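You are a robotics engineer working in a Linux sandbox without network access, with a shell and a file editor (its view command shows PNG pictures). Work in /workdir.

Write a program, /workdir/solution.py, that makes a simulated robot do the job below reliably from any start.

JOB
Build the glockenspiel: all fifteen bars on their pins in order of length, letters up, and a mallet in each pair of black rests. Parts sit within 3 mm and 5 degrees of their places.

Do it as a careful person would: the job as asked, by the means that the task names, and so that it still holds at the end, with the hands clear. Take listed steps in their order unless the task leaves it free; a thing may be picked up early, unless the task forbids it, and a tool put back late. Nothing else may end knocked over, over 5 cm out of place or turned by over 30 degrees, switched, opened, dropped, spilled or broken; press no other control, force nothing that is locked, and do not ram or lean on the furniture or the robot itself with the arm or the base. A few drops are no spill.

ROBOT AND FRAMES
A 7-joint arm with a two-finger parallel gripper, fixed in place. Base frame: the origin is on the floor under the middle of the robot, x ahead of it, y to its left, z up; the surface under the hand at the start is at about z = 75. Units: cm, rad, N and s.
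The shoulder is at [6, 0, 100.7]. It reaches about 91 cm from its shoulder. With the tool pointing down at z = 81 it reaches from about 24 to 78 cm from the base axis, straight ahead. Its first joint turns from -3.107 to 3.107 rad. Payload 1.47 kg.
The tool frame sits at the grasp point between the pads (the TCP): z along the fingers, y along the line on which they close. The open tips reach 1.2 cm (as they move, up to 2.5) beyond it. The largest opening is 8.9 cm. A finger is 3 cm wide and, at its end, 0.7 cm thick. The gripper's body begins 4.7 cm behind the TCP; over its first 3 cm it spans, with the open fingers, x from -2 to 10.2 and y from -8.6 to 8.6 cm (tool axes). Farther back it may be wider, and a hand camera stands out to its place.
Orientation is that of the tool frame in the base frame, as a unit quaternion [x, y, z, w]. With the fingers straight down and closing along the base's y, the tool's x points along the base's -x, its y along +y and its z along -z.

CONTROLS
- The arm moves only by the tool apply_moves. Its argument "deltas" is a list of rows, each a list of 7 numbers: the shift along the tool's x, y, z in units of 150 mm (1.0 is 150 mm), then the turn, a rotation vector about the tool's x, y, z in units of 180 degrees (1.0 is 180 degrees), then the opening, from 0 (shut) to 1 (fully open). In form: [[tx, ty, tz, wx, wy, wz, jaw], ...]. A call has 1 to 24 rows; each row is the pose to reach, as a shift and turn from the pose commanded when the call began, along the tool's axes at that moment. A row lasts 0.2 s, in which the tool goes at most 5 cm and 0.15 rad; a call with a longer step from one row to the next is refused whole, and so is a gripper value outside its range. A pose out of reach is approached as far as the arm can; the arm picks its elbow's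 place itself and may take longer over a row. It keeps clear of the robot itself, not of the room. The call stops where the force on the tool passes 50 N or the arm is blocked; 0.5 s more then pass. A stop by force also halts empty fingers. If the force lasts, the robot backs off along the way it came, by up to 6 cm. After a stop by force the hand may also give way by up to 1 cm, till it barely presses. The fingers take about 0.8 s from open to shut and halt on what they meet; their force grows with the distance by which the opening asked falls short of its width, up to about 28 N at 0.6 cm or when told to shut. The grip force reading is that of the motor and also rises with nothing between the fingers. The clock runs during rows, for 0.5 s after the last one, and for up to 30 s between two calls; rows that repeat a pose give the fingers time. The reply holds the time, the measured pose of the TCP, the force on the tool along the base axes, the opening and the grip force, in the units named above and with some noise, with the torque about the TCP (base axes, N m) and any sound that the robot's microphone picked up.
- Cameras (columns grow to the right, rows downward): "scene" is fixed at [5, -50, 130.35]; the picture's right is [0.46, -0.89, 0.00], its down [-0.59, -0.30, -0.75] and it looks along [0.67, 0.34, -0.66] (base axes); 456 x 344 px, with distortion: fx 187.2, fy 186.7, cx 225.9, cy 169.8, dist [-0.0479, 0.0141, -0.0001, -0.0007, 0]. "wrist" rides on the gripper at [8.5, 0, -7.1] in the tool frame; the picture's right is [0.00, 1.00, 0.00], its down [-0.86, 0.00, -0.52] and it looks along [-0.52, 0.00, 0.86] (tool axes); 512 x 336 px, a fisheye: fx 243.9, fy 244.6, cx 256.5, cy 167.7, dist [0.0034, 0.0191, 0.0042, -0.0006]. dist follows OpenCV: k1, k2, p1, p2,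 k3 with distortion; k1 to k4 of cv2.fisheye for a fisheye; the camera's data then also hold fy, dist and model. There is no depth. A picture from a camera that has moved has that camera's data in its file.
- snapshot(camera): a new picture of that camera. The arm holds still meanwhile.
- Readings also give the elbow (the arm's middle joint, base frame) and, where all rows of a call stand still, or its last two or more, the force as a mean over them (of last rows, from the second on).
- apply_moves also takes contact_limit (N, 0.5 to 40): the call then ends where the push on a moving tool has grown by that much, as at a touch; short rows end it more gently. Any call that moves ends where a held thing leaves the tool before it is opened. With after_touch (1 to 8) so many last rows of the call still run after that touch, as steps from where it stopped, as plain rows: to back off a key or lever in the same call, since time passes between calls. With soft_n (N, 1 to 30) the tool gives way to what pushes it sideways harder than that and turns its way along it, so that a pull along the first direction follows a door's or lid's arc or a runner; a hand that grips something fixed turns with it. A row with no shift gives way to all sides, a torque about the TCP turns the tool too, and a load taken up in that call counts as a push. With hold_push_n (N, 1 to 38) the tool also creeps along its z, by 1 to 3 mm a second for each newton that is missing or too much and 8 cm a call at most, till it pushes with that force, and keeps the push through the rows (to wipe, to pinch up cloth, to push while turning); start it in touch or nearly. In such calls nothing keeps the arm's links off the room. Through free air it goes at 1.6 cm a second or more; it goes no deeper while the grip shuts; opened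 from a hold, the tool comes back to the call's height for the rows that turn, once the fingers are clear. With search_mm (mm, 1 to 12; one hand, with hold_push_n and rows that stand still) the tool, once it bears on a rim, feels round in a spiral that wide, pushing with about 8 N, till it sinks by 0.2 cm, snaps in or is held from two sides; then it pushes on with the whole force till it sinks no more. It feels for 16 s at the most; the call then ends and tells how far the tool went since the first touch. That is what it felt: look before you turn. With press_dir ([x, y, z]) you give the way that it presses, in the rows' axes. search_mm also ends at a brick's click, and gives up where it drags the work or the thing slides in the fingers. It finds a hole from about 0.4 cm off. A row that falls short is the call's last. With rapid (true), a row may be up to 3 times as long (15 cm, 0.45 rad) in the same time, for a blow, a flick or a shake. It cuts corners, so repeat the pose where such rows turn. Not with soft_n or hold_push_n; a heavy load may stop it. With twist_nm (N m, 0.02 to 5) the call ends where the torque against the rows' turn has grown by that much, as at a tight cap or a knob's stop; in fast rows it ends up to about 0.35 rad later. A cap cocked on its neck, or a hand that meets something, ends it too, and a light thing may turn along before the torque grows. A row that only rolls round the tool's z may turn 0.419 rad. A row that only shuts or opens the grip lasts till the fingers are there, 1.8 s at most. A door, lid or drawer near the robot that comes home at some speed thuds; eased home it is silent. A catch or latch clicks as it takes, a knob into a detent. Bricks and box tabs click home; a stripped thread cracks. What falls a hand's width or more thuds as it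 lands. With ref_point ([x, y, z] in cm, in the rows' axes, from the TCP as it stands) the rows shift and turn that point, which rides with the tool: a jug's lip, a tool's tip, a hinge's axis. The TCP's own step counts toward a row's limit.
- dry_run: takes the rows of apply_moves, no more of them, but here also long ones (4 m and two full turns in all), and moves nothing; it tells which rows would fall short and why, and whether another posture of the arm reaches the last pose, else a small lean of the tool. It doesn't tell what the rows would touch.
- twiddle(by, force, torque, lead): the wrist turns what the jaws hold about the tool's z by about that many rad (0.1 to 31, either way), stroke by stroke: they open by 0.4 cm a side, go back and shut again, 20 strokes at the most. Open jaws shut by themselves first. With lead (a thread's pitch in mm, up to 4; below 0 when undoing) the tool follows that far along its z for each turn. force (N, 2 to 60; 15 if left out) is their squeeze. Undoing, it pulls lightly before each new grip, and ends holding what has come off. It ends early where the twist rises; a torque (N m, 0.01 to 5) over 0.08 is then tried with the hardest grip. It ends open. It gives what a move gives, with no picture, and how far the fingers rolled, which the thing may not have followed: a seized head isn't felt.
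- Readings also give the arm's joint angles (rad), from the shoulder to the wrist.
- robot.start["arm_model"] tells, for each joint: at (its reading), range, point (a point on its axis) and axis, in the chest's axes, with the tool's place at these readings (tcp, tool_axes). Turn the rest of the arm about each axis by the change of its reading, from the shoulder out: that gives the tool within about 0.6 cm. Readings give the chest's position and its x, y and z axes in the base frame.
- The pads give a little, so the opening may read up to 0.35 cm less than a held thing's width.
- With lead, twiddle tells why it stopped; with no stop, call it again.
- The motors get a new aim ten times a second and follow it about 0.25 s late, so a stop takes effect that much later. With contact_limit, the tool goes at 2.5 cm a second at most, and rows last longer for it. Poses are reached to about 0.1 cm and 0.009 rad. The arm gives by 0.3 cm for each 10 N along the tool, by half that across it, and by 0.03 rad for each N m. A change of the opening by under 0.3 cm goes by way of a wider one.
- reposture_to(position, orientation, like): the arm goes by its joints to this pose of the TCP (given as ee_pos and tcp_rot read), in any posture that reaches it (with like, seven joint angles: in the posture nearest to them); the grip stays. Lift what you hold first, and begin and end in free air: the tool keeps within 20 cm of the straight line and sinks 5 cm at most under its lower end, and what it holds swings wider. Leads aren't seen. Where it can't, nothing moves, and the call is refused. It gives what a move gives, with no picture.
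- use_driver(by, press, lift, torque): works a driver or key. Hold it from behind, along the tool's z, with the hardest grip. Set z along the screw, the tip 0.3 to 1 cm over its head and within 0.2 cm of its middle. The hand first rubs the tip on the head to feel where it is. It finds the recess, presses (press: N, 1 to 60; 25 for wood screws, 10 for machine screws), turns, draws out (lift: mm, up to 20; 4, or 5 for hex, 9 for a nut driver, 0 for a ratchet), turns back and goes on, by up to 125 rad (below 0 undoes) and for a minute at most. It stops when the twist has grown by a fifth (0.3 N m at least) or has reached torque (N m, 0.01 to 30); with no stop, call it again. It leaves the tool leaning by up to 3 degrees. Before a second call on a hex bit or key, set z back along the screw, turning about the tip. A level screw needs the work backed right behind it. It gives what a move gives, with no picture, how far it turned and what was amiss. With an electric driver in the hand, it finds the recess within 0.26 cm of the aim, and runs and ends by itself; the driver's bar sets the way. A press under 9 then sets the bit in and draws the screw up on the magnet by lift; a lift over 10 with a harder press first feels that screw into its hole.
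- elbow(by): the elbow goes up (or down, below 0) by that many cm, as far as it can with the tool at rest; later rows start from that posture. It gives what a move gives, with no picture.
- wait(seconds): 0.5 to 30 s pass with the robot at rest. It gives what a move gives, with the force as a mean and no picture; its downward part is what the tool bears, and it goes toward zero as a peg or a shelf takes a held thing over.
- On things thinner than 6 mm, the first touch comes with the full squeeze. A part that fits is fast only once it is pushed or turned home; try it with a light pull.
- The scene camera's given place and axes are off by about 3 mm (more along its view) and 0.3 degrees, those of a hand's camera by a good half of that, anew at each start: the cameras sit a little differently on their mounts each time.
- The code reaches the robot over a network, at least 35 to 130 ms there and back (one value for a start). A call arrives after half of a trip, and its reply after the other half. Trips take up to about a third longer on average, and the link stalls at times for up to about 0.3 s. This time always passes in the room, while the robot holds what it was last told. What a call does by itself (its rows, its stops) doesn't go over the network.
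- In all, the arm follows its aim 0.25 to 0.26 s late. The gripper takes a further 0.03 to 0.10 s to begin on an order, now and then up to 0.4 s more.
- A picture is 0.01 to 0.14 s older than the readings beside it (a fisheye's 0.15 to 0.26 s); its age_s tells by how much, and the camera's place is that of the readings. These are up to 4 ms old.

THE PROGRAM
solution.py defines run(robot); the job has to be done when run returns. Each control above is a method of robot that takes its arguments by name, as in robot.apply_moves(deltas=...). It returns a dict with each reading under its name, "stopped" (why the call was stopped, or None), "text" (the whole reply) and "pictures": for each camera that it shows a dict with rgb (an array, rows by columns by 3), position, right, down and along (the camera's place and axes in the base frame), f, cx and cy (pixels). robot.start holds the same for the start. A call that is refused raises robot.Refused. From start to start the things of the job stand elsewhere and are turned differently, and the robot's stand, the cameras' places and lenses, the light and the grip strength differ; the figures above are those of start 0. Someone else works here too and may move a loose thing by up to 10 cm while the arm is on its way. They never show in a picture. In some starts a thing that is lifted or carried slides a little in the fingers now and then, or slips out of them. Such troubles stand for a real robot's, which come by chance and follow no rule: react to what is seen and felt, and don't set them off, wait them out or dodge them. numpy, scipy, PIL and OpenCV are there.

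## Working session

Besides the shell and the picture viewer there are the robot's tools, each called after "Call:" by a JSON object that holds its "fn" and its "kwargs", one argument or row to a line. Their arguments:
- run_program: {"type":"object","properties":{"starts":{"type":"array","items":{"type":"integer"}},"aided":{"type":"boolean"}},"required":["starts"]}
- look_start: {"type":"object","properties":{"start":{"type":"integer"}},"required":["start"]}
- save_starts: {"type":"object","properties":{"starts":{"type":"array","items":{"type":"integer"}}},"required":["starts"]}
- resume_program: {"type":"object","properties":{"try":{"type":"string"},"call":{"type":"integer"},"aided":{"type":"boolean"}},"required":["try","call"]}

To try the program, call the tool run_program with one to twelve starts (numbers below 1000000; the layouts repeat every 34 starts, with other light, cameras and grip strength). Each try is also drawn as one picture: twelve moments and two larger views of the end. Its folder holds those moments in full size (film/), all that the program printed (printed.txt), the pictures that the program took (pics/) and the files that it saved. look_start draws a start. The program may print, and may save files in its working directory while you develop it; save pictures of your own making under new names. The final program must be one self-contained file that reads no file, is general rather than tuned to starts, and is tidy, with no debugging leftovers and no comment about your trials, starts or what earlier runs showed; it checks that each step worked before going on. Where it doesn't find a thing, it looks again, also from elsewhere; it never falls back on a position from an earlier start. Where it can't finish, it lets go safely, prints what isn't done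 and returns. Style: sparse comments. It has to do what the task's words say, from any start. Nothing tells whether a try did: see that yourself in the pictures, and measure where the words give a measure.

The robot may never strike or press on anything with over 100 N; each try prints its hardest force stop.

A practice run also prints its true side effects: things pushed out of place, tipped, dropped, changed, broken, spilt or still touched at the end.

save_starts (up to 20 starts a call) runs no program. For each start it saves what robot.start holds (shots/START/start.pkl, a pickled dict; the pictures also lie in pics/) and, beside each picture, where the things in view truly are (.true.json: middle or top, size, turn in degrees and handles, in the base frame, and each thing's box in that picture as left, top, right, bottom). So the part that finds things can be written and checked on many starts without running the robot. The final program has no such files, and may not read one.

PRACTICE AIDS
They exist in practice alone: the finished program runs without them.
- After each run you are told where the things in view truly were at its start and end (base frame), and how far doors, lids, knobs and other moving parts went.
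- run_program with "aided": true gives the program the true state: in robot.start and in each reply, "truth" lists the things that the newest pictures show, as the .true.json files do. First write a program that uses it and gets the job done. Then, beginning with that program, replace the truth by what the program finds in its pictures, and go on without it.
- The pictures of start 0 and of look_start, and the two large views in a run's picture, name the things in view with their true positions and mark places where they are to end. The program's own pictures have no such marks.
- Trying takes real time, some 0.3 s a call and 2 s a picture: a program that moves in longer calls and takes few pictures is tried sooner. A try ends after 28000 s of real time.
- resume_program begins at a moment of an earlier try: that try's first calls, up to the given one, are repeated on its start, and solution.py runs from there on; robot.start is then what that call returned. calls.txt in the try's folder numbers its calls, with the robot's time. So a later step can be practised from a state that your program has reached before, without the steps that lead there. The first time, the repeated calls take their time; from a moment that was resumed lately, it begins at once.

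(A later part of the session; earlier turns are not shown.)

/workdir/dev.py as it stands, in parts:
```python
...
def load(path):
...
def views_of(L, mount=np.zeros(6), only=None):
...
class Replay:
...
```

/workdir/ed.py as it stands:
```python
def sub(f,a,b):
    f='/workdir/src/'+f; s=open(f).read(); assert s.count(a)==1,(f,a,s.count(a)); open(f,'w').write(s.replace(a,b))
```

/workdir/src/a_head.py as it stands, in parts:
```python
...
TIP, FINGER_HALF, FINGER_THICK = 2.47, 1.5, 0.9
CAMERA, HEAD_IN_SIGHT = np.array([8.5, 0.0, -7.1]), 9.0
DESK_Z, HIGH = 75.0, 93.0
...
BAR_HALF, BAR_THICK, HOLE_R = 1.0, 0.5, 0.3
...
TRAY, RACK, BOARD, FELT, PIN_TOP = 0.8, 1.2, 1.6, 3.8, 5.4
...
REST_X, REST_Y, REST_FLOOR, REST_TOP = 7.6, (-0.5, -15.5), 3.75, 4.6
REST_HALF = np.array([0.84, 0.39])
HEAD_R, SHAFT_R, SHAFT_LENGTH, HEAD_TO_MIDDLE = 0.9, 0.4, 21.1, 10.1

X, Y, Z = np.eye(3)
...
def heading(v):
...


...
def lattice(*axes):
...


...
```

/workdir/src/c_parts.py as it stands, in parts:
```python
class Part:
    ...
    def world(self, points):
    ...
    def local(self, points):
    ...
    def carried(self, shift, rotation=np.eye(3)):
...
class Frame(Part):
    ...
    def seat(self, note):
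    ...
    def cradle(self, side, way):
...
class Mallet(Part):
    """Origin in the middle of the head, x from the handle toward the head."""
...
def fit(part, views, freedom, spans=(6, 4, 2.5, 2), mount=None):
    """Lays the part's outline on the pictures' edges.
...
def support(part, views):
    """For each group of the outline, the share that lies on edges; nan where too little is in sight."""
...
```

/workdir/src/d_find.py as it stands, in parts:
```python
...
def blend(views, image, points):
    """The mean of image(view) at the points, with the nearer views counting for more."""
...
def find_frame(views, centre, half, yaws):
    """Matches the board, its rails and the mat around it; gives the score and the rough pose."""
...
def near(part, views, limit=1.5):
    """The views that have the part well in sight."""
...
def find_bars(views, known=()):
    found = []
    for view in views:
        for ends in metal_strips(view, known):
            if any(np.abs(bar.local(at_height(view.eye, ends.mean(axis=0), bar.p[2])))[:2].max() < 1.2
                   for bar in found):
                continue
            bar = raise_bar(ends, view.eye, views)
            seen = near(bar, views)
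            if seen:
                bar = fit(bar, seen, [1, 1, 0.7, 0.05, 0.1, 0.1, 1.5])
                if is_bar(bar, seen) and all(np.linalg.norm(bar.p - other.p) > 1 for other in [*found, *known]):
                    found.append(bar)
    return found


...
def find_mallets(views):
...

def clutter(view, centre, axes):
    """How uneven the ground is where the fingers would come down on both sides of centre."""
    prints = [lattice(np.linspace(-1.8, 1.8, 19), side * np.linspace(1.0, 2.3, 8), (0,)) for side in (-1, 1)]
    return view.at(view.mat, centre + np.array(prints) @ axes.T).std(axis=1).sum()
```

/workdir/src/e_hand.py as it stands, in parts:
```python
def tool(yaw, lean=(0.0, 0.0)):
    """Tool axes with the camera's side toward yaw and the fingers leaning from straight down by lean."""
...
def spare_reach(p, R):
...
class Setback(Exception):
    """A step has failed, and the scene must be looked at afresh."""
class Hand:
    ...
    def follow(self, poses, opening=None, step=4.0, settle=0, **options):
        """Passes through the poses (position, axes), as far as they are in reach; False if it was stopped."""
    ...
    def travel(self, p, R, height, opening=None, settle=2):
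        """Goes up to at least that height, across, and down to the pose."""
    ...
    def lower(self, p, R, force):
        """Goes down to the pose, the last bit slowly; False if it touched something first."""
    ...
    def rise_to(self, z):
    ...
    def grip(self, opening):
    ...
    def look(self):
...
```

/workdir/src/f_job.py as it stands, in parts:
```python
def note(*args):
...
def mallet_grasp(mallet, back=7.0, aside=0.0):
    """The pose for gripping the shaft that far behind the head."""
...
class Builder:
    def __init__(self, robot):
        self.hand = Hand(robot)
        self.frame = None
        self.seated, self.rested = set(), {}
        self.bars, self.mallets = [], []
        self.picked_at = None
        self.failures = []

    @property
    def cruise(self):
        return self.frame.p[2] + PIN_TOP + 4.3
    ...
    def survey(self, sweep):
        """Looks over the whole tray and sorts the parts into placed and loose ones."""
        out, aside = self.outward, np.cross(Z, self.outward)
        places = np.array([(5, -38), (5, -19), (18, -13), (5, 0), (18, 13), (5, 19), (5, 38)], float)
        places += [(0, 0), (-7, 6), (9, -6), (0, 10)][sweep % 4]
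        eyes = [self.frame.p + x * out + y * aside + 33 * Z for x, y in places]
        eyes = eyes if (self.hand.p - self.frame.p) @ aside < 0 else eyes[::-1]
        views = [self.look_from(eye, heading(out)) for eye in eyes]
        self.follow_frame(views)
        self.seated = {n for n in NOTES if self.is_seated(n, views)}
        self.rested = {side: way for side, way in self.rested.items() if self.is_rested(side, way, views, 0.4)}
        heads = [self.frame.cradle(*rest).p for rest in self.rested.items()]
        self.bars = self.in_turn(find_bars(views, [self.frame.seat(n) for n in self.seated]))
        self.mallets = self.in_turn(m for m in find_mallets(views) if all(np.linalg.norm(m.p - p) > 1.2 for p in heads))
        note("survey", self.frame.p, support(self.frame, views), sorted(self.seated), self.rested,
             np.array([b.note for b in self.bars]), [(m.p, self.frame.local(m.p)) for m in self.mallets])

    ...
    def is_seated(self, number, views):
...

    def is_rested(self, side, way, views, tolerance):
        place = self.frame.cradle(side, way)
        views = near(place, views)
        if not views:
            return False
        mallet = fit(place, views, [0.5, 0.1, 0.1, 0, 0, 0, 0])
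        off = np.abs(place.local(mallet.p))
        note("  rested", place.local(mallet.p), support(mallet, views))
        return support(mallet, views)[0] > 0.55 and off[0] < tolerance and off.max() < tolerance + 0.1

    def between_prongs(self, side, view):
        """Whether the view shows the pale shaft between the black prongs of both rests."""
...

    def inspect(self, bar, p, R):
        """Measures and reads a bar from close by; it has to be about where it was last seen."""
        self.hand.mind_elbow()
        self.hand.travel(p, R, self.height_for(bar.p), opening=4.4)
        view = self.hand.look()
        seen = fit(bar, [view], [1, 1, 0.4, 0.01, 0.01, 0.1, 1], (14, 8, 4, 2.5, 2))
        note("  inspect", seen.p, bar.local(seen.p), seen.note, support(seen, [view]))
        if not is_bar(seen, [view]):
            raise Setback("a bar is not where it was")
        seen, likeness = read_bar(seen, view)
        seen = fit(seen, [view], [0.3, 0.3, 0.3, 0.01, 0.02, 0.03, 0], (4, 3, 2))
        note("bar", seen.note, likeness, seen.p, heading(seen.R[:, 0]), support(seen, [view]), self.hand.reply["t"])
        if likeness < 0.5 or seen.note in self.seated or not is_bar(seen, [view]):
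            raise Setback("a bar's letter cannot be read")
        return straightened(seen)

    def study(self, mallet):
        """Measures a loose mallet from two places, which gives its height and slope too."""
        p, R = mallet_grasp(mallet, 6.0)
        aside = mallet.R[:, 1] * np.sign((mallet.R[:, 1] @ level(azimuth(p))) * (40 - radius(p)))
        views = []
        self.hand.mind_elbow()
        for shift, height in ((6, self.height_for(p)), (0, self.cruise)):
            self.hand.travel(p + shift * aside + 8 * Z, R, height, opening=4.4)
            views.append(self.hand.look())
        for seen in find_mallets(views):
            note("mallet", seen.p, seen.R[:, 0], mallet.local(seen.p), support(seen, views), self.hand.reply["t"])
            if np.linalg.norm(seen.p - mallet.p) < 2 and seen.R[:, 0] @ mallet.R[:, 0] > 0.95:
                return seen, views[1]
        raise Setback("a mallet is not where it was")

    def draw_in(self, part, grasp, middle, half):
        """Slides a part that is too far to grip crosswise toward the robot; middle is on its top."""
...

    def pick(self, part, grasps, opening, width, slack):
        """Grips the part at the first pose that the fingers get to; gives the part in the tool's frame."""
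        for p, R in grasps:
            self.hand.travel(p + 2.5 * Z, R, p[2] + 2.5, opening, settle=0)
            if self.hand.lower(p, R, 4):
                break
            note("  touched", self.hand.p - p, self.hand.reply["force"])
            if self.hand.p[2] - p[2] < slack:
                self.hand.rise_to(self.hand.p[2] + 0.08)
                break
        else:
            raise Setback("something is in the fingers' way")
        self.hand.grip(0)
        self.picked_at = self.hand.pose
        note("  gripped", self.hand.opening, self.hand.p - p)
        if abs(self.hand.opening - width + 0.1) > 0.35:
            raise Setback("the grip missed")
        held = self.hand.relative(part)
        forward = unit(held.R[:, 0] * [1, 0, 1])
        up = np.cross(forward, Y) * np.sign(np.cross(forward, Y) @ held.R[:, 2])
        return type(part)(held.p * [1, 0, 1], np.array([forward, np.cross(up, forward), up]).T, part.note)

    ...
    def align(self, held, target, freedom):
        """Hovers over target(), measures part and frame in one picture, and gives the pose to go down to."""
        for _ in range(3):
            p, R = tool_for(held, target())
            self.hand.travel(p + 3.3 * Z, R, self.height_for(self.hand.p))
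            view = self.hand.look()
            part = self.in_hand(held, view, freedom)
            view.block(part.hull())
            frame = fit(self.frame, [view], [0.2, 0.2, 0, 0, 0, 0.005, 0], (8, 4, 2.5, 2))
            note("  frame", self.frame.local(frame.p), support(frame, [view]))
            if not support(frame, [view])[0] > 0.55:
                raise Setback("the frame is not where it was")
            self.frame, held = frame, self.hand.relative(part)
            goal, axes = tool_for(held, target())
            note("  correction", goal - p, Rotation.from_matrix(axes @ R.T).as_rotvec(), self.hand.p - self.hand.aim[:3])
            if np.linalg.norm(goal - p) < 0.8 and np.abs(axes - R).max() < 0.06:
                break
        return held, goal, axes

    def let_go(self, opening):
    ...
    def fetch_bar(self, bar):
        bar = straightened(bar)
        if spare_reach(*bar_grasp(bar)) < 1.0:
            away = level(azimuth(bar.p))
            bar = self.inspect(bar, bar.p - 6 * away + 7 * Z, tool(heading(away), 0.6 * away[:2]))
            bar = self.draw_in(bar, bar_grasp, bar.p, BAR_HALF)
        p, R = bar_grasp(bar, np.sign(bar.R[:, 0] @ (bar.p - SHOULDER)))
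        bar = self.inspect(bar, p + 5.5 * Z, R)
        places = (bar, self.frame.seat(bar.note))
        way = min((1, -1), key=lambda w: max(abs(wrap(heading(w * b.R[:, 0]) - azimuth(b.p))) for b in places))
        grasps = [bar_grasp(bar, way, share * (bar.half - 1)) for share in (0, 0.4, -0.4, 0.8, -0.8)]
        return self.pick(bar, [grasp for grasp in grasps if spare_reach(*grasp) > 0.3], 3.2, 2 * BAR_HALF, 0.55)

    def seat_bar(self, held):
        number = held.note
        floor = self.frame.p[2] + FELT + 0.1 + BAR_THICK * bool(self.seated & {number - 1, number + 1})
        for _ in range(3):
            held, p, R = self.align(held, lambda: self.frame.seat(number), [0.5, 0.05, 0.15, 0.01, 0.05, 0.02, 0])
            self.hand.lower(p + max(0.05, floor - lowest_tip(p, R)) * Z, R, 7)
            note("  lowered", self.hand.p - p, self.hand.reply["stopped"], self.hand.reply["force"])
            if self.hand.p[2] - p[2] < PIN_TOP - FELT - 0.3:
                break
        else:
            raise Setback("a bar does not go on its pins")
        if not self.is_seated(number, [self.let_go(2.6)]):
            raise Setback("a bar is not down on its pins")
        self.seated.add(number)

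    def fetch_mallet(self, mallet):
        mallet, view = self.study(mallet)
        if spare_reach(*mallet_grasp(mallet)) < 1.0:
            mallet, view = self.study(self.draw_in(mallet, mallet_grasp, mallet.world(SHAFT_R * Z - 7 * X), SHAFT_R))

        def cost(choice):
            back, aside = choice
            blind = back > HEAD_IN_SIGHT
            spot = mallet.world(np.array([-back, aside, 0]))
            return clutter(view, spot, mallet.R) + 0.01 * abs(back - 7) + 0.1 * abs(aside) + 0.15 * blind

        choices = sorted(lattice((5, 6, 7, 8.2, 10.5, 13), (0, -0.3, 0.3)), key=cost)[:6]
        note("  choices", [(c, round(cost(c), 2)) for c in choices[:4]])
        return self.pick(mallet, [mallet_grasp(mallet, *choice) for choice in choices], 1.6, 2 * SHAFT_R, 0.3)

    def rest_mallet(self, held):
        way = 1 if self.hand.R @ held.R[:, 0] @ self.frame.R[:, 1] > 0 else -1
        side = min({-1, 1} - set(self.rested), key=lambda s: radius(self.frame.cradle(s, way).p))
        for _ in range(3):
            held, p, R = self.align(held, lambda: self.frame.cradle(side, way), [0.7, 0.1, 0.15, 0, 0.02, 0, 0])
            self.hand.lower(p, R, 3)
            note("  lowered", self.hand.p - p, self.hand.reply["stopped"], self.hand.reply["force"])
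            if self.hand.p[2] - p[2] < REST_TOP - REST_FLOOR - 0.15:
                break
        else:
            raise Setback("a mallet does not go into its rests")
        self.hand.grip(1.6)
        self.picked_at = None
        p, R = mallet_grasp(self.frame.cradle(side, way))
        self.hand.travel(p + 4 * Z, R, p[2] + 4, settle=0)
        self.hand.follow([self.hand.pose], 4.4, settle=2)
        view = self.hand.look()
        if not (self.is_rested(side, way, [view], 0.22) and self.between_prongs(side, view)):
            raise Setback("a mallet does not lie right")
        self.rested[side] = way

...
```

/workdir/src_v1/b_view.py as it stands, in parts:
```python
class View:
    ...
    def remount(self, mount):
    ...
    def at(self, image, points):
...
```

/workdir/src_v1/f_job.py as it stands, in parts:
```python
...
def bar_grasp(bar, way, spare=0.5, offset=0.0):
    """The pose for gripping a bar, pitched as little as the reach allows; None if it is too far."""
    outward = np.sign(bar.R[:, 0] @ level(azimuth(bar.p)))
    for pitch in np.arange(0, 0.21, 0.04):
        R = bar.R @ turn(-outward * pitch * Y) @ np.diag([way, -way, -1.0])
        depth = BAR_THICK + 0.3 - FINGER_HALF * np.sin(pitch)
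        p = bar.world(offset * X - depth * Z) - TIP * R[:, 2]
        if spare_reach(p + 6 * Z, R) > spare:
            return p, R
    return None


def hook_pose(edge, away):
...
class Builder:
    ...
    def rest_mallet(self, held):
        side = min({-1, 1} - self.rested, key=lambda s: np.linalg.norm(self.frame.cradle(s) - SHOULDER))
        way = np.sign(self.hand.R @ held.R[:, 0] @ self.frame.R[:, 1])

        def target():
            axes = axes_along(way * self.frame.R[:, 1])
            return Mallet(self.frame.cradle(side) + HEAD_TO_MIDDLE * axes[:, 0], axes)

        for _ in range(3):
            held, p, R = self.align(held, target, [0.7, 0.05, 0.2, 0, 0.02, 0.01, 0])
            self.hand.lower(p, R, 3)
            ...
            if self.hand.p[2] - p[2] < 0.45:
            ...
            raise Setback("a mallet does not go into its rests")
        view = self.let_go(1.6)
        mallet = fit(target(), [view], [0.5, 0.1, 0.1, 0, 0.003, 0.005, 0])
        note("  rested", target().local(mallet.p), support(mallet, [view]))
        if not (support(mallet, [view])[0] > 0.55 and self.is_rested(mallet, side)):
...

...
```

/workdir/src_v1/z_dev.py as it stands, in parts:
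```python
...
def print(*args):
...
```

```bash
cd /workdir; python - <<'E'
from ed import sub
sub('d_find.py','all(np.linalg.norm(bar.p - other.p) > 1 for','all(np.hypot(*(bar.p - other.p)[:2]) > 1.6 for')
sub('f_job.py','''        self.rested = {side: way for side, way in self.rested.items() if self.is_rested(side, way, views, 0.4)}
''','''        self.rested = {side: way for side, way in CRADLES if self.head_offset(side, way, views).max() < 0.5
                       and (side in self.rested or self.is_rested(side, way))}
''')
s=open('src/f_job.py').read()
a=s.index('    def is_rested('); b=s.index('    def inspect(')
s=s[:a]+'''    def head_offset(self, side, way, views):
        """How far a mallet's head is from this place, along and across the shaft and in height."""
        place = self.frame.cradle(side, way)
        views = near(place, views) or views
        mallet = fit(place, views, [0.5, 0.1, 0.1, 0, 0, 0, 0])
        note("  rested", place.local(mallet.p), support(mallet, views))
        found = support(mallet, views)[0] > 0.25 and blend(views, lambda v: v.red, mallet.p[None] + 0.3 * Z)[0] > 0.3
        return np.abs(place.local(mallet.p)) if found else np.full(3, np.inf)

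    def is_rested(self, side, way):
        """Looks from above for the head in its place and the pale shaft between the prongs of both rests."""
        p, R = mallet_grasp(self.frame.cradle(side, way))
        self.hand.travel(p + 4 * Z, R, self.cruise, settle=0)
        self.hand.follow([self.hand.pose], 4.4, settle=2)
        view = self.hand.look()
        rests = lattice((side * REST_X,), REST_Y, (REST_TOP - 0.1,))[:, None]
        left, middle, right = (view.at(view.light, self.frame.world(rests + np.outer(np.linspace(*span, 7), X))).min(axis=1)
                               for span in ((-0.9, -0.4), (-0.15, 0.15), (0.4, 0.9)))
        placed = (self.head_offset(side, way, [view]) < (0.22, 0.3, 0.3)).all()
        note("  prongs", left, middle, right)
        return placed and (middle > 1.7 * np.maximum(left, right)).all()

'''+s[b:]
a=s.index('    def fetch_mallet('); b=s.index('    def rest_mallet(')
s=s[:a]+'''    def fetch_mallet(self, mallet):
        for attempt in range(4):
            mallet, view = self.study(mallet)
            if spare_reach(*mallet_grasp(mallet)) < 1.0:
                mallet = self.draw_in(mallet, mallet_grasp, mallet.world(SHAFT_R * Z - 7 * X), SHAFT_R)
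                continue
            costs = {(back, aside): clutter(view, mallet, back, aside) + 0.01 * abs(back - 7) + 0.1 * abs(aside)
                     + 0.15 * (back > HEAD_IN_SIGHT) for back, aside in lattice((5, 6, 7, 8.2, 10.5, 13), (0, -0.3, 0.3))}
            lying = mallet.p[2] < DESK_Z + TRAY + HEAD_R + 0.3
            choices = [c for c in sorted(costs, key=costs.get)[:3] if costs[c] < 0.3 or attempt or not lying]
            note("  choices", [(c, round(costs[c], 2)) for c in sorted(costs, key=costs.get)[:3]])
            held = self.pick(mallet, [mallet_grasp(mallet, *choice) for choice in choices], 1.6, 2 * SHAFT_R, 0.3)
            if held:
                return held
            mallet = self.nudge(mallet, view)
        raise Setback("a mallet cannot be gripped")

'''+s[b:]
a=s.index('    def pick(')
s=s[:a]+'''    def nudge(self, mallet, view):
        """Rolls a mallet by its head away from what keeps the fingers off its shaft."""
        side = min((-1, 1), key=lambda s: sum(clutter(view, mallet, 4, s * step) for step in (1, 2, 3)))
        p, R = mallet.p + (TIP + 0.5) * Z, tool(heading(mallet.R[:, 0]))
        push = side * mallet.R[:, 1]
        self.hand.travel(p + 2 * Z, R, p[2] + 2, opening=2.4, settle=0)
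        if not self.hand.lower(p, R, 4):
            self.hand.rise_to(self.hand.p[2] + 0.08)
        self.hand.follow([(self.hand.aim[:3] + 2.5 * push, R)], step=0.5, contact_limit=6)
        note("  nudged", side, self.hand.p - p, self.hand.reply["stopped"])
        moved = mallet.carried((self.hand.p - p) * [1, 1, 0])
        self.hand.rise_to(self.cruise)
        return moved

'''+s[a:]
open('src/f_job.py','w').write(s)
sub('f_job.py','''        self.hand.grip(1.6)
        self.picked_at = None
        p, R = mallet_grasp(self.frame.cradle(side, way))
        self.hand.travel(p + 4 * Z, R, p[2] + 4, settle=0)
        self.hand.follow([self.hand.pose], 4.4, settle=2)
        view = self.hand.look()
        if not (self.is_rested(side, way, [view], 0.22) and self.between_prongs(side, view)):
''','''        self.let_go(1.6)
        if not self.is_rested(side, way):
''')
sub('f_job.py','''        self.picked_at = None
        p, R = self.hand.pose
        self.hand.travel(np.r_[p[:2], self.cruise], R, self.cruise)
        return self.hand.look()
''','''        self.picked_at = None
        p, R = self.hand.pose
        self.hand.travel(np.r_[p[:2], self.cruise], R, self.cruise)
''')
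sub('f_job.py','''        if not self.is_seated(number, [self.let_go(2.6)]):''','''        self.let_go(2.6)
        if not self.is_seated(number, [self.hand.look()]):''')
sub('f_job.py','''        """Grips the part at the first pose that the fingers get to; gives the part in the tool's frame."""''','''        """Grips the part at the first pose that the fingers get to, if any; gives the part in the tool's frame."""''')
sub('f_job.py','''        else:
            raise Setback("something is in the fingers' way")
''','''        else:
            return None
''')
sub('f_job.py','''        return self.pick(bar, [grasp for grasp in grasps if spare_reach(*grasp) > 0.3], 3.2, 2 * BAR_HALF, 0.55)
''','''        held = self.pick(bar, [grasp for grasp in grasps if spare_reach(*grasp) > 0.3], 3.2, 2 * BAR_HALF, 0.5)
        if not held:
            raise Setback("a bar cannot be gripped")
        return held
''')
sub('f_job.py','''        for _ in range(3):
            held, p, R = self.align(held, lambda: self.frame.seat(number), [0.5, 0.05, 0.15, 0.01, 0.05, 0.02, 0])
''','''        for shift in (0 * X, 0 * X, Y, -Y, X, -X):
            held, p, R = self.align(held, lambda: self.frame.seat(number), [0.5, 0.05, 0.15, 0.01, 0.05, 0.02, 0])
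            p = p + 0.15 * self.frame.R @ shift
''')
sub('f_job.py','''            if np.linalg.norm(seen.p - mallet.p) < 2 and seen.R[:, 0] @ mallet.R[:, 0] > 0.95:
                return seen, views[1]
''','''            if np.linalg.norm(seen.p - mallet.p) < 3 and seen.R[:, 0] @ mallet.R[:, 0] > 0.95:
                for place in (self.frame.cradle(*cradle) for cradle in CRADLES):
                    if (np.abs(place.local(seen.p)) < (2.5, 0.25, 0.3)).all() and seen.R[:, 0] @ place.R[:, 0] > 0.99:
                        seen = Mallet(seen.p, place.R)
                return seen, views[1]
''')
sub('a_head.py','REST_HALF = np.array([0.84, 0.39])\n','REST_HALF = np.array([0.84, 0.39])\nCRADLES = list(itertools.product((-1, 1), (-1, 1)))\n')
s=open('src/d_find.py').read(); s=s[:s.index('def clutter')]+'''def clutter(view, mallet, back, aside):
    """How uneven the ground is where the fingers would come down on both sides of the shaft."""
    prints = [lattice(np.linspace(-1.8, 1.8, 19) - back, aside + side * np.linspace(1.0, 2.3, 8), (0,))
              for side in (-1, 1)]
    return view.at(view.mat, mallet.world(np.array(prints))).std(axis=1).sum()
'''; open('src/d_find.py','w').write(s)
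E
cat > t15.py <<'E'
# rested mallets in final surveys: how well does find_mallets see them?
from dev import *
import pickle
def final_views(run):
    L=load(run); N=open(f'runs/{run}/notes.txt').read().splitlines()
    r=Replay(L); 
    i=int([l for l in N if ' survey ' in l][-1].split()[0])
    snaps=[k for k in range(i+1) if L[k][0]=='snapshot']
    V=views_of(L,only=snaps[:7]+snaps[-7:]); mount=np.zeros(6)
    sc,F=find_frame(V[:2],30*X,70,np.radians(np.arange(0,360,4))); F=fit(F,V[:2],[1,1,0,0,0,.05,0])
    F=fit(F,V[2:7],[1,1,.3,0,0,.1,0],(12,8,6,4,2.5,2),mount)
    for v in V: v.remount(mount)
    return F,V[7:]
if __name__=='__main__':
  for s in (35,39,40,43,44,45,48,49,50):
    F,V=final_views(f'013_start{s}')
    print(s,[(np.round(F.local(m.p),1).tolist(),np.round(m.R[:,0]@F.R,2).tolist(),np.round(support(m,near(m,V)),1).tolist()) for m in find_mallets(V)])
E
python t15.py
```

```text
35 [([7.7, -18.1, 4.2], [0.0, -1.0, -0.0], [1.0, 0.8]), ([-7.8, 2.0, 4.3], [0.02, 1.0, 0.01], [0.7, 0.7])]
39 [([7.5, -18.2, 4.2], [0.01, -1.0, 0.01], [0.9, 0.7]), ([-7.8, 2.0, 4.5], [0.01, 1.0, 0.02], [0.6, 0.8])]
40 [([7.5, 2.2, 4.2], [0.01, 1.0, -0.01], [1.0, 0.6]), ([-7.6, 2.1, 4.3], [0.0, 1.0, -0.0], [1.0, 0.6])]
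43 [([7.7, 1.9, 4.3], [0.01, 1.0, -0.0], [0.8, 0.6]), ([-7.5, 2.0, 4.2], [0.0, 1.0, 0.0], [1.0, 0.8])]
44 [([7.7, -17.9, 4.2], [0.0, -1.0, -0.01], [0.9, 0.8]), ([-7.7, 2.2, 4.3], [0.01, 1.0, -0.01], [0.7, 0.7])]
45 [([-7.8, 2.0, 4.3], [-0.0, 1.0, -0.01], [0.7, 0.7]), ([7.6, 2.0, 4.2], [0.0, 1.0, -0.02], [1.0, 0.7])]
48 [([-7.4, -18.1, 4.3], [0.05, -1.0, 0.05], [1.0, 0.6]), ([7.6, 2.1, 4.2], [0.01, 1.0, 0.01], [1.0, 0.6])]
49 [([-7.6, 2.1, 4.3], [-0.0, 1.0, -0.02], [1.0, 0.6]), ([7.5, 2.1, 4.2], [0.01, 1.0, -0.01], [1.0, 0.6])]
50 [([7.5, -18.0, 4.2], [0.0, -1.0, 0.01], [1.0, 0.8]), ([-7.8, 2.1, 4.3], [-0.0, 1.0, -0.02], [0.7, 0.6])]
```

```bash
cd /workdir; ls; wc -l src/*.py; cat mk.py; cat src/a_head.py src/b_view.py src/c_parts.py
```

```text
cam0.py
dev.py
ed.py
fit0.py
geo.pkl
geo2.pkl
lib0.py
lib1.py
mk.py
pics
rep.py
runs
shots
show.py
solution.py
src
src_v1
start0
t1.py
t10.py
t11.py
t12.py
t13.py
t14.py
t15.py
t2.py
t3.py
t4.py
t5.py
t6.py
t7.py
t8.py
t9.py
v
x1.py
x2.py
   70 src/a_head.py
  104 src/b_view.py
  168 src/c_parts.py
  191 src/d_find.py
  146 src/e_hand.py
  415 src/f_job.py
   50 src/z_dev.py
 1144 total
import glob,sys
s=''.join(open(f).read() for f in sorted(glob.glob('/workdir/src/[a-y]_*.py')))
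args=sys.argv[1:]
for a in args:
    if a.endswith('.py'): s+='\n\n'+open(a).read()
if 'final' not in args: s+=open('/workdir/src/z_dev.py').read()
compile(s,'solution','exec')
open('/workdir/solution.py','w').write(s); print(len(s.splitlines()),'lines')
"""Builds the glockenspiel, guided by the wrist camera. Units: cm, rad, N."""
import contextlib
import itertools

import cv2
import numpy as np
from scipy.spatial.transform import Rotation

SHOULDER = np.array([6.0, 0.0, 100.7])
ARM_SPAN, WRIST_BACK, WRIST_SIDE = 64.9, 24.7, 7.6
TIP, FINGER_HALF, FINGER_THICK = 2.47, 1.5, 0.9
CAMERA, HEAD_IN_SIGHT = np.array([8.5, 0.0, -7.1]), 9.0
DESK_Z, HIGH = 75.0, 93.0

SEMITONES = np.array([0, 2, 4, 5, 7, 9, 11, 12, 14, 16, 17, 19, 21, 23, 24])
LENGTHS = 16.0 * 2.0 ** (-SEMITONES / 24)
LETTERS = "CDEFGAB"
STROKES = {"C": "86 68 38 17 05 03 11 30 60 82", "D": "10 18 58 77 85 83 71 50 10",
           "E": "88 18 14 74 14 10 80", "F": "88 18 14 74 14 10", "A": "00 48 62 22 62 80",
           "G": "86 68 38 17 05 03 11 30 60 81 84 54", "B": "10 18 68 77 75 64 14 64 83 81 60 10"}
NOTES = range(len(LENGTHS))
BAR_HALF, BAR_THICK, HOLE_R = 1.0, 0.5, 0.3

# Heights are over the frame's underside, which lies on the tray's mat.
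TRAY, RACK, BOARD, FELT, PIN_TOP = 0.8, 1.2, 1.6, 3.8, 5.4
PIN_R, PIN_PITCH = 0.2, 2.45
REST_X, REST_Y, REST_FLOOR, REST_TOP = 7.6, (-0.5, -15.5), 3.75, 4.6
REST_HALF = np.array([0.84, 0.39])
CRADLES = list(itertools.product((-1, 1), (-1, 1)))
HEAD_R, SHAFT_R, SHAFT_LENGTH, HEAD_TO_MIDDLE = 0.9, 0.4, 21.1, 10.1

X, Y, Z = np.eye(3)


def unit(v):
    return v / (np.linalg.norm(v, axis=-1, keepdims=True) + 1e-12)


def turn(vector):
    return Rotation.from_rotvec(vector).as_matrix()


def heading(v):
    return np.arctan2(v[1], v[0])


def level(angle):
    return np.array([np.cos(angle), np.sin(angle), 0.0])


def wrap(angle):
    return (angle + np.pi) % (2 * np.pi) - np.pi


def ramp(value, low, high):
    return np.clip((value - low) / (high - low), 0, 1)


def lattice(*axes):
    return np.array(list(itertools.product(*axes)), float)


def pin_offset(note):
    return 0.276 * (16.0 - 8.0 * note / 14)


def bar_length(note):
    extended = np.r_[LENGTHS[0] + 2.7, LENGTHS, LENGTHS[-1] - 1.2]
    return np.interp(note, np.r_[-3, NOTES, 17], extended)


class View:
    """A wrist picture, with the camera's pose corrected by its mounting error."""

    def __init__(self, picture, tcp, axes, opening, mount):
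        self.tcp, self.axes = tcp, axes
        self.focal = np.array([picture["f"], picture["fy"]])
        self.centre = np.array([picture["cx"], picture["cy"]])
        self.lens = np.r_[np.asarray(picture["dist"])[::-1], 1.0]
        given = np.array([picture["right"], picture["down"], picture["along"]]).T
        self.given = np.array(picture["position"], float), Rotation.from_matrix(given).as_matrix()
        self.remount(mount)
        self.clear = np.ones(picture["rgb"].shape[:2], np.float32)
        self.mask_hand(opening)
        self.classify(np.asarray(picture["rgb"], np.float32))

    def remount(self, mount):
        position, axes = self.given
        self.eye, self.R = position + axes @ mount[:3], axes @ turn(mount[3:])

    def project(self, points):
        q = (points - self.eye) @ self.R
        r = np.hypot(q[..., 0], q[..., 1]) + 1e-9
        angle = np.minimum(np.arctan2(r, q[..., 2]), 1.6)
        scale = angle * np.polyval(self.lens, angle ** 2) / r
        return q[..., :2] * scale[..., None] * self.focal + self.centre

    def sample(self, image, pixels):
        shape = pixels.shape[:-1]
        grid = pixels.reshape(shape[0], -1, 2).astype(np.float32)
        return cv2.remap(image, grid, None, cv2.INTER_LINEAR).reshape(shape + image.shape[2:])

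    def at(self, image, points):
        return self.sample(image, self.project(points))

    def hull(self, points):
        return cv2.convexHull(np.round(self.project(points)).astype(np.int32))

    def block(self, points):
        hull = self.hull(points)
        cv2.fillConvexPoly(self.clear, hull, 0)
        cv2.polylines(self.clear, [hull], True, 0, 3)

    def mask_hand(self, opening):
        rows, columns = np.indices(self.clear.shape)
        self.clear[np.hypot(columns - self.centre[0], rows - self.centre[1]) > 1.1 * self.focal[0]] = 0
        self.clear[:2], self.clear[-2:], self.clear[:, :2], self.clear[:, -2:] = 0, 0, 0, 0
        inner, tip = opening / 2, min(TIP, 3.7 - 0.28 * opening)
        boxes = [lattice((-2.2, 2.2), np.linspace(-5.3, 5.3, 7), (-4.7, -6.0))]
        for side in (-1, 1):
            boxes.append(lattice((-1.5, 1.5), side * (inner + np.array([0, 1.0])), (tip, tip - 4.5)))
            boxes.append(lattice((-1.6, 1.6), side * (inner + np.array([0.2, 1.9])), (tip - 3.2, tip - 7)))
            boxes.append(lattice((-1.4, 1.4), side * np.linspace(inner + 1, inner + 5.5, 4), (tip - 5.4, -6)))
        for box in boxes:
            self.block(self.tcp + box @ self.axes.T)

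    def classify(self, rgb):
        """Scores each pixel for each material, with the green mat as the colour reference."""
        rgb = cv2.GaussianBlur(rgb, (0, 0), 0.6)
        log = np.log(rgb + 4)
        green = (log[..., 0] < log[..., 1]) & (log[..., 2] < log[..., 1] - 0.1) & (rgb[..., 1] > 28)
        green &= self.clear > 0
        if green.sum() > 1500:
            rgb = rgb * np.clip(np.array([48, 55, 43]) / np.median(rgb[green], axis=0), 0.55, 1.6)
            rgb = rgb.astype(np.float32)
            log = np.log(rgb + 4)
        r, b, g = log[..., 0] - log[..., 1], log[..., 2] - log[..., 1], rgb[..., 1]
        self.light = rgb[..., 0].copy()
        self.shine = rgb @ np.float32([-0.5, 0.3, 1.0])
        self.straw = rgb @ np.float32([-0.25, 1.25, -0.3])
        self.blush = rgb @ np.float32([1.0, -1.3, 0.0])
        self.metal = ramp(b - r, -0.55, -0.37) * ramp(g, 62, 85) * ramp(r, -0.14, -0.06)
        self.wood = ramp(r, 0.08, 0.18) * ramp(r, 0.46, 0.36) * ramp(b - r, -0.4, -0.52) * ramp(g, 45, 70)
        self.mat = ramp(r, 0.05, -0.05) * ramp(b, -0.05, -0.15) * ramp(g, 110, 85)
        self.felt = ramp(r, 0.5, 0.75) * ramp(b, -0.3, -0.1)
        self.black = ramp(rgb.max(axis=2), 52, 34)
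        self.red = ramp(r, 0.75, 1.05) * ramp(rgb[..., 0], 50, 80) * ramp(b, -0.55, -0.4)

    def edges(self, part, span):
        """Seeks each point of the part's outline across its edge, up to span pixels off."""
        points, along, outward, group, shown = part.outline(part.local(self.eye))
        pixels = self.project(part.world(points))
        tangent = unit(self.project(part.world(points + 0.01 * along)) - pixels)
        normal = tangent[:, ::-1] * [1, -1]
        outside = self.project(part.world(points + 0.01 * outward)) - pixels
        normal *= np.sign((outside * normal).sum(axis=1))[:, None]
        offsets = np.arange(-span - 1.5, span + 1.6, 0.5)
        line = pixels[:, None] + offsets[:, None] * normal[:, None]
        profile = np.zeros(line.shape[:2])
        for index, image in enumerate(part.contrast(self)):
            rows = group == index
            for shift in (-0.8, 0, 0.8):
                profile[rows] += self.sample(image, line[rows] + shift * tangent[rows, None]) / 3
        fall = profile[:, :-4] - profile[:, 4:]
        offsets = offsets[2:-2]
        peak = (fall[:, 1:-1] >= fall[:, :-2]) & (fall[:, 1:-1] > fall[:, 2:])
        merit = peak * np.sqrt(np.maximum(fall[:, 1:-1], 0)) * np.exp(-0.7 * (offsets[1:-1] / span) ** 2)
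        k = merit.argmax(axis=1) + 1
        before, top, after = (fall[np.arange(len(k)), k + d] for d in (-1, 0, 1))
        offset = offsets[k] + 0.25 * np.clip((before - after) / (before - 2 * top + after - 1e-9), -1, 1)
        shown = shown & (self.sample(self.clear, pixels) > 0.99)
        weight = shown * (merit.max(axis=1) > 0) * ramp(top, 4, 16)
        return pixels + offset[:, None] * normal, normal, weight, offset, group, shown


class Part:
    """A rigid part. Subclasses give its outline in groups, each brighter inside in one image."""

    def __init__(self, p, R, note=0.0):
        self.p, self.R, self.note = np.array(p, float), R, note

    def world(self, points):
        return points @ self.R.T + self.p

    def local(self, points):
        return (points - self.p) @ self.R

    def moved(self, step):
        return type(self)(self.world(step[:3]), self.R @ turn(step[3:6]), self.note + step[6])

    def carried(self, shift, rotation=np.eye(3)):
        return type(self)(rotation @ self.p + shift, rotation @ self.R, self.note)

    @staticmethod
    def join(*groups):
        """Stacks (group number, points, tangents, outward normals, shown) into one outline."""
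        columns = [[], [], [], [], []]
        for number, points, along, outward, shown in groups:
            values = (points, along + 0 * points, outward + 0 * points,
                      np.full(len(points), number), np.ones(len(points), bool) & shown)
            for column, value in zip(columns, values):
                column.append(value)
        return [np.concatenate(column) for column in columns]


class Bar(Part):
    """Origin in the middle of the top face, x along the bar."""

    @property
    def half(self):
        return bar_length(self.note) / 2

    def hull(self, margin=0.0):
        reach = self.half + margin
        return self.world(lattice(np.linspace(-reach, reach, 9),
                                  (-BAR_HALF - margin, BAR_HALF + margin), (0, -BAR_THICK)))

    def contrast(self, view):
        return [view.shine] * 4

    def fitness(self, view):
        sides, *ends, holes = np.nan_to_num(support(self, [view]))
        return 0.25 * sides + 0.25 * max(ends) + 0.5 * holes

    def outline(self, eye):
        along = np.linspace(-1, 1, 18)[:, None] * (self.half - 0.3) * X
        across = np.linspace(-0.7, 0.7, 7)[:, None] * Y
        ring = np.array([level(a) for a in np.arange(12) * np.pi / 6])
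        groups = []
        for side in (-1, 1):
            groups += [(0, along + side * BAR_HALF * Y, X, side * Y, True),
                       (1 + (side > 0), across + side * self.half * X, Y, side * X, True),
                       (3, side * pin_offset(self.note) * X + HOLE_R * ring, np.cross(Z, ring), -ring, True)]
        return self.join(*groups)


class Frame(Part):
    """Origin under the middle of the pins, y toward the long bars, x away from the letters."""

    PINS = np.array([[side * pin_offset(n), (7 - n) * PIN_PITCH, PIN_TOP - PIN_R]
                     for n in NOTES for side in (-1, 1)])
    RESTS = lattice((-REST_X, REST_X), REST_Y, (0,))

    def seat(self, note):
        return Bar(self.world(np.array([0, (7 - note) * PIN_PITCH, FELT + BAR_THICK])), self.R, note)

    def cradle(self, side, way):
        head = np.array([side * REST_X, np.mean(REST_Y) + way * HEAD_TO_MIDDLE, REST_FLOOR + SHAFT_R])
        return Mallet(self.world(head), self.R @ turn(way * np.pi / 2 * Z))

    def contrast(self, view):
        return [-view.light] * 2

    def outline(self, eye):
        sight = unit(self.PINS - eye)
        aside = unit(np.cross(sight, Z))
        above = np.cross(aside, sight)
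        near = np.linalg.norm(self.PINS - eye, axis=1) < 2.2 * eye[2]
        groups = []
        for side, drop in itertools.product((-1, 1), (0.15, 0.55)):
            groups.append((0, self.PINS + side * PIN_R * aside - drop * Z, Z, side * aside, near))
        for angle in (-0.7, 0, 0.7):
            outward = np.cos(angle) * above + np.sin(angle) * aside
            groups.append((0, self.PINS + PIN_R * outward, np.cross(sight, outward), outward, near))
        posts = np.repeat(self.RESTS, 5, axis=0) + np.tile(np.linspace(2.4, REST_TOP - 0.3, 5), 4)[:, None] * Z
        for corner in lattice((-1, 1), (-1, 1), (0,)):
            points = posts + corner * np.r_[REST_HALF, 0]
            facing = ((eye - points) * corner > 0).sum(axis=1)
            near = np.linalg.norm(points - eye, axis=1) < 2.2 * eye[2]
            groups.append((1, points, Z, corner, near & (facing == 1)))
        return self.join(*groups)


class Mallet(Part):
    """Origin in the middle of the head, x from the handle toward the head."""

    def hull(self, margin=0.0):
        reach = HEAD_R + margin
        return self.world(lattice(np.linspace(-SHAFT_LENGTH, reach, 12), (-reach, reach), (-SHAFT_R, SHAFT_R)))

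    def contrast(self, view):
        return [view.blush, view.straw]

    def fitness(self, view):
        return np.nan_to_num(support(self, [view])[0])

    def outline(self, eye):
        sight = unit(-eye)
        aside = unit(np.cross(X, sight))
        ahead = np.cross(sight, aside)
        angles = np.linspace(-2.3, 2.3, 20)[:, None]
        outward = np.cos(angles) * ahead + np.sin(angles) * aside
        shaft = np.linspace(-SHAFT_LENGTH + 0.5, -1.5, 30)[:, None] * X
        return self.join((0, HEAD_R * outward, np.cross(sight, outward), outward, True),
                         (1, shaft + SHAFT_R * aside, X, aside, True),
                         (1, shaft - SHAFT_R * aside, X, -aside, True))


def fit(part, views, freedom, spans=(6, 4, 2.5, 2), mount=None):
    """Lays the part's outline on the pictures' edges.

    freedom: how far the part may plausibly be off in shift, turn (own axes) and note.
    With mount given, the camera's mounting error is fitted too, in place.
    """
    freedom = np.r_[freedom, np.zeros(6) if mount is None else [0.3] * 3 + [0.006] * 3]
    free = np.flatnonzero(freedom)
    step = np.r_[np.zeros(7), np.zeros(6) if mount is None else mount]

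    def misfit(step, found):
        trial, errors = part.moved(step), []
        for view, (pixels, normal, *_) in zip(views, found):
            if mount is not None:
                view.remount(step[7:])
            points = trial.world(trial.outline(trial.local(view.eye))[0])
            errors.append(((view.project(points) - pixels) * normal).sum(axis=1))
        return np.concatenate(errors)

    for span in spans:
        found = [view.edges(part.moved(step), span) for view in views]
        weight = np.concatenate([edges[2] for edges in found])
        error = misfit(step, found)
        slope = np.array([misfit(step + 1e-4 * np.eye(13)[k], found) - error for k in free]).T / 1e-4
        change = np.zeros(len(free))
        for scale in np.geomspace(span, span / 4, 5):
            trust = weight / (1 + ((error + slope @ change) / scale) ** 2) ** 2
            stiffness = np.diag(freedom[free] ** -2.0)
            change = -np.linalg.solve(slope.T @ (trust[:, None] * slope) + stiffness,
                                      slope.T @ (trust * error) + stiffness @ step[free])
        step[free] += change
        misfit(step, found)
    if mount is not None:
        mount[:] = step[7:]
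    return part.moved(step)


def support(part, views):
    """For each group of the outline, the share that lies on edges; nan where too little is in sight."""
    _, _, weight, offset, group, shown = (np.concatenate(c) for c in zip(*(v.edges(part, 2) for v in views)))
    good = (weight > 0.15) & (np.abs(offset) < 1.3)
    return np.array([good[rows].mean() if rows.sum() >= 4 else np.nan
                     for rows in (shown & (group == g) for g in range(group.max() + 1))])
```

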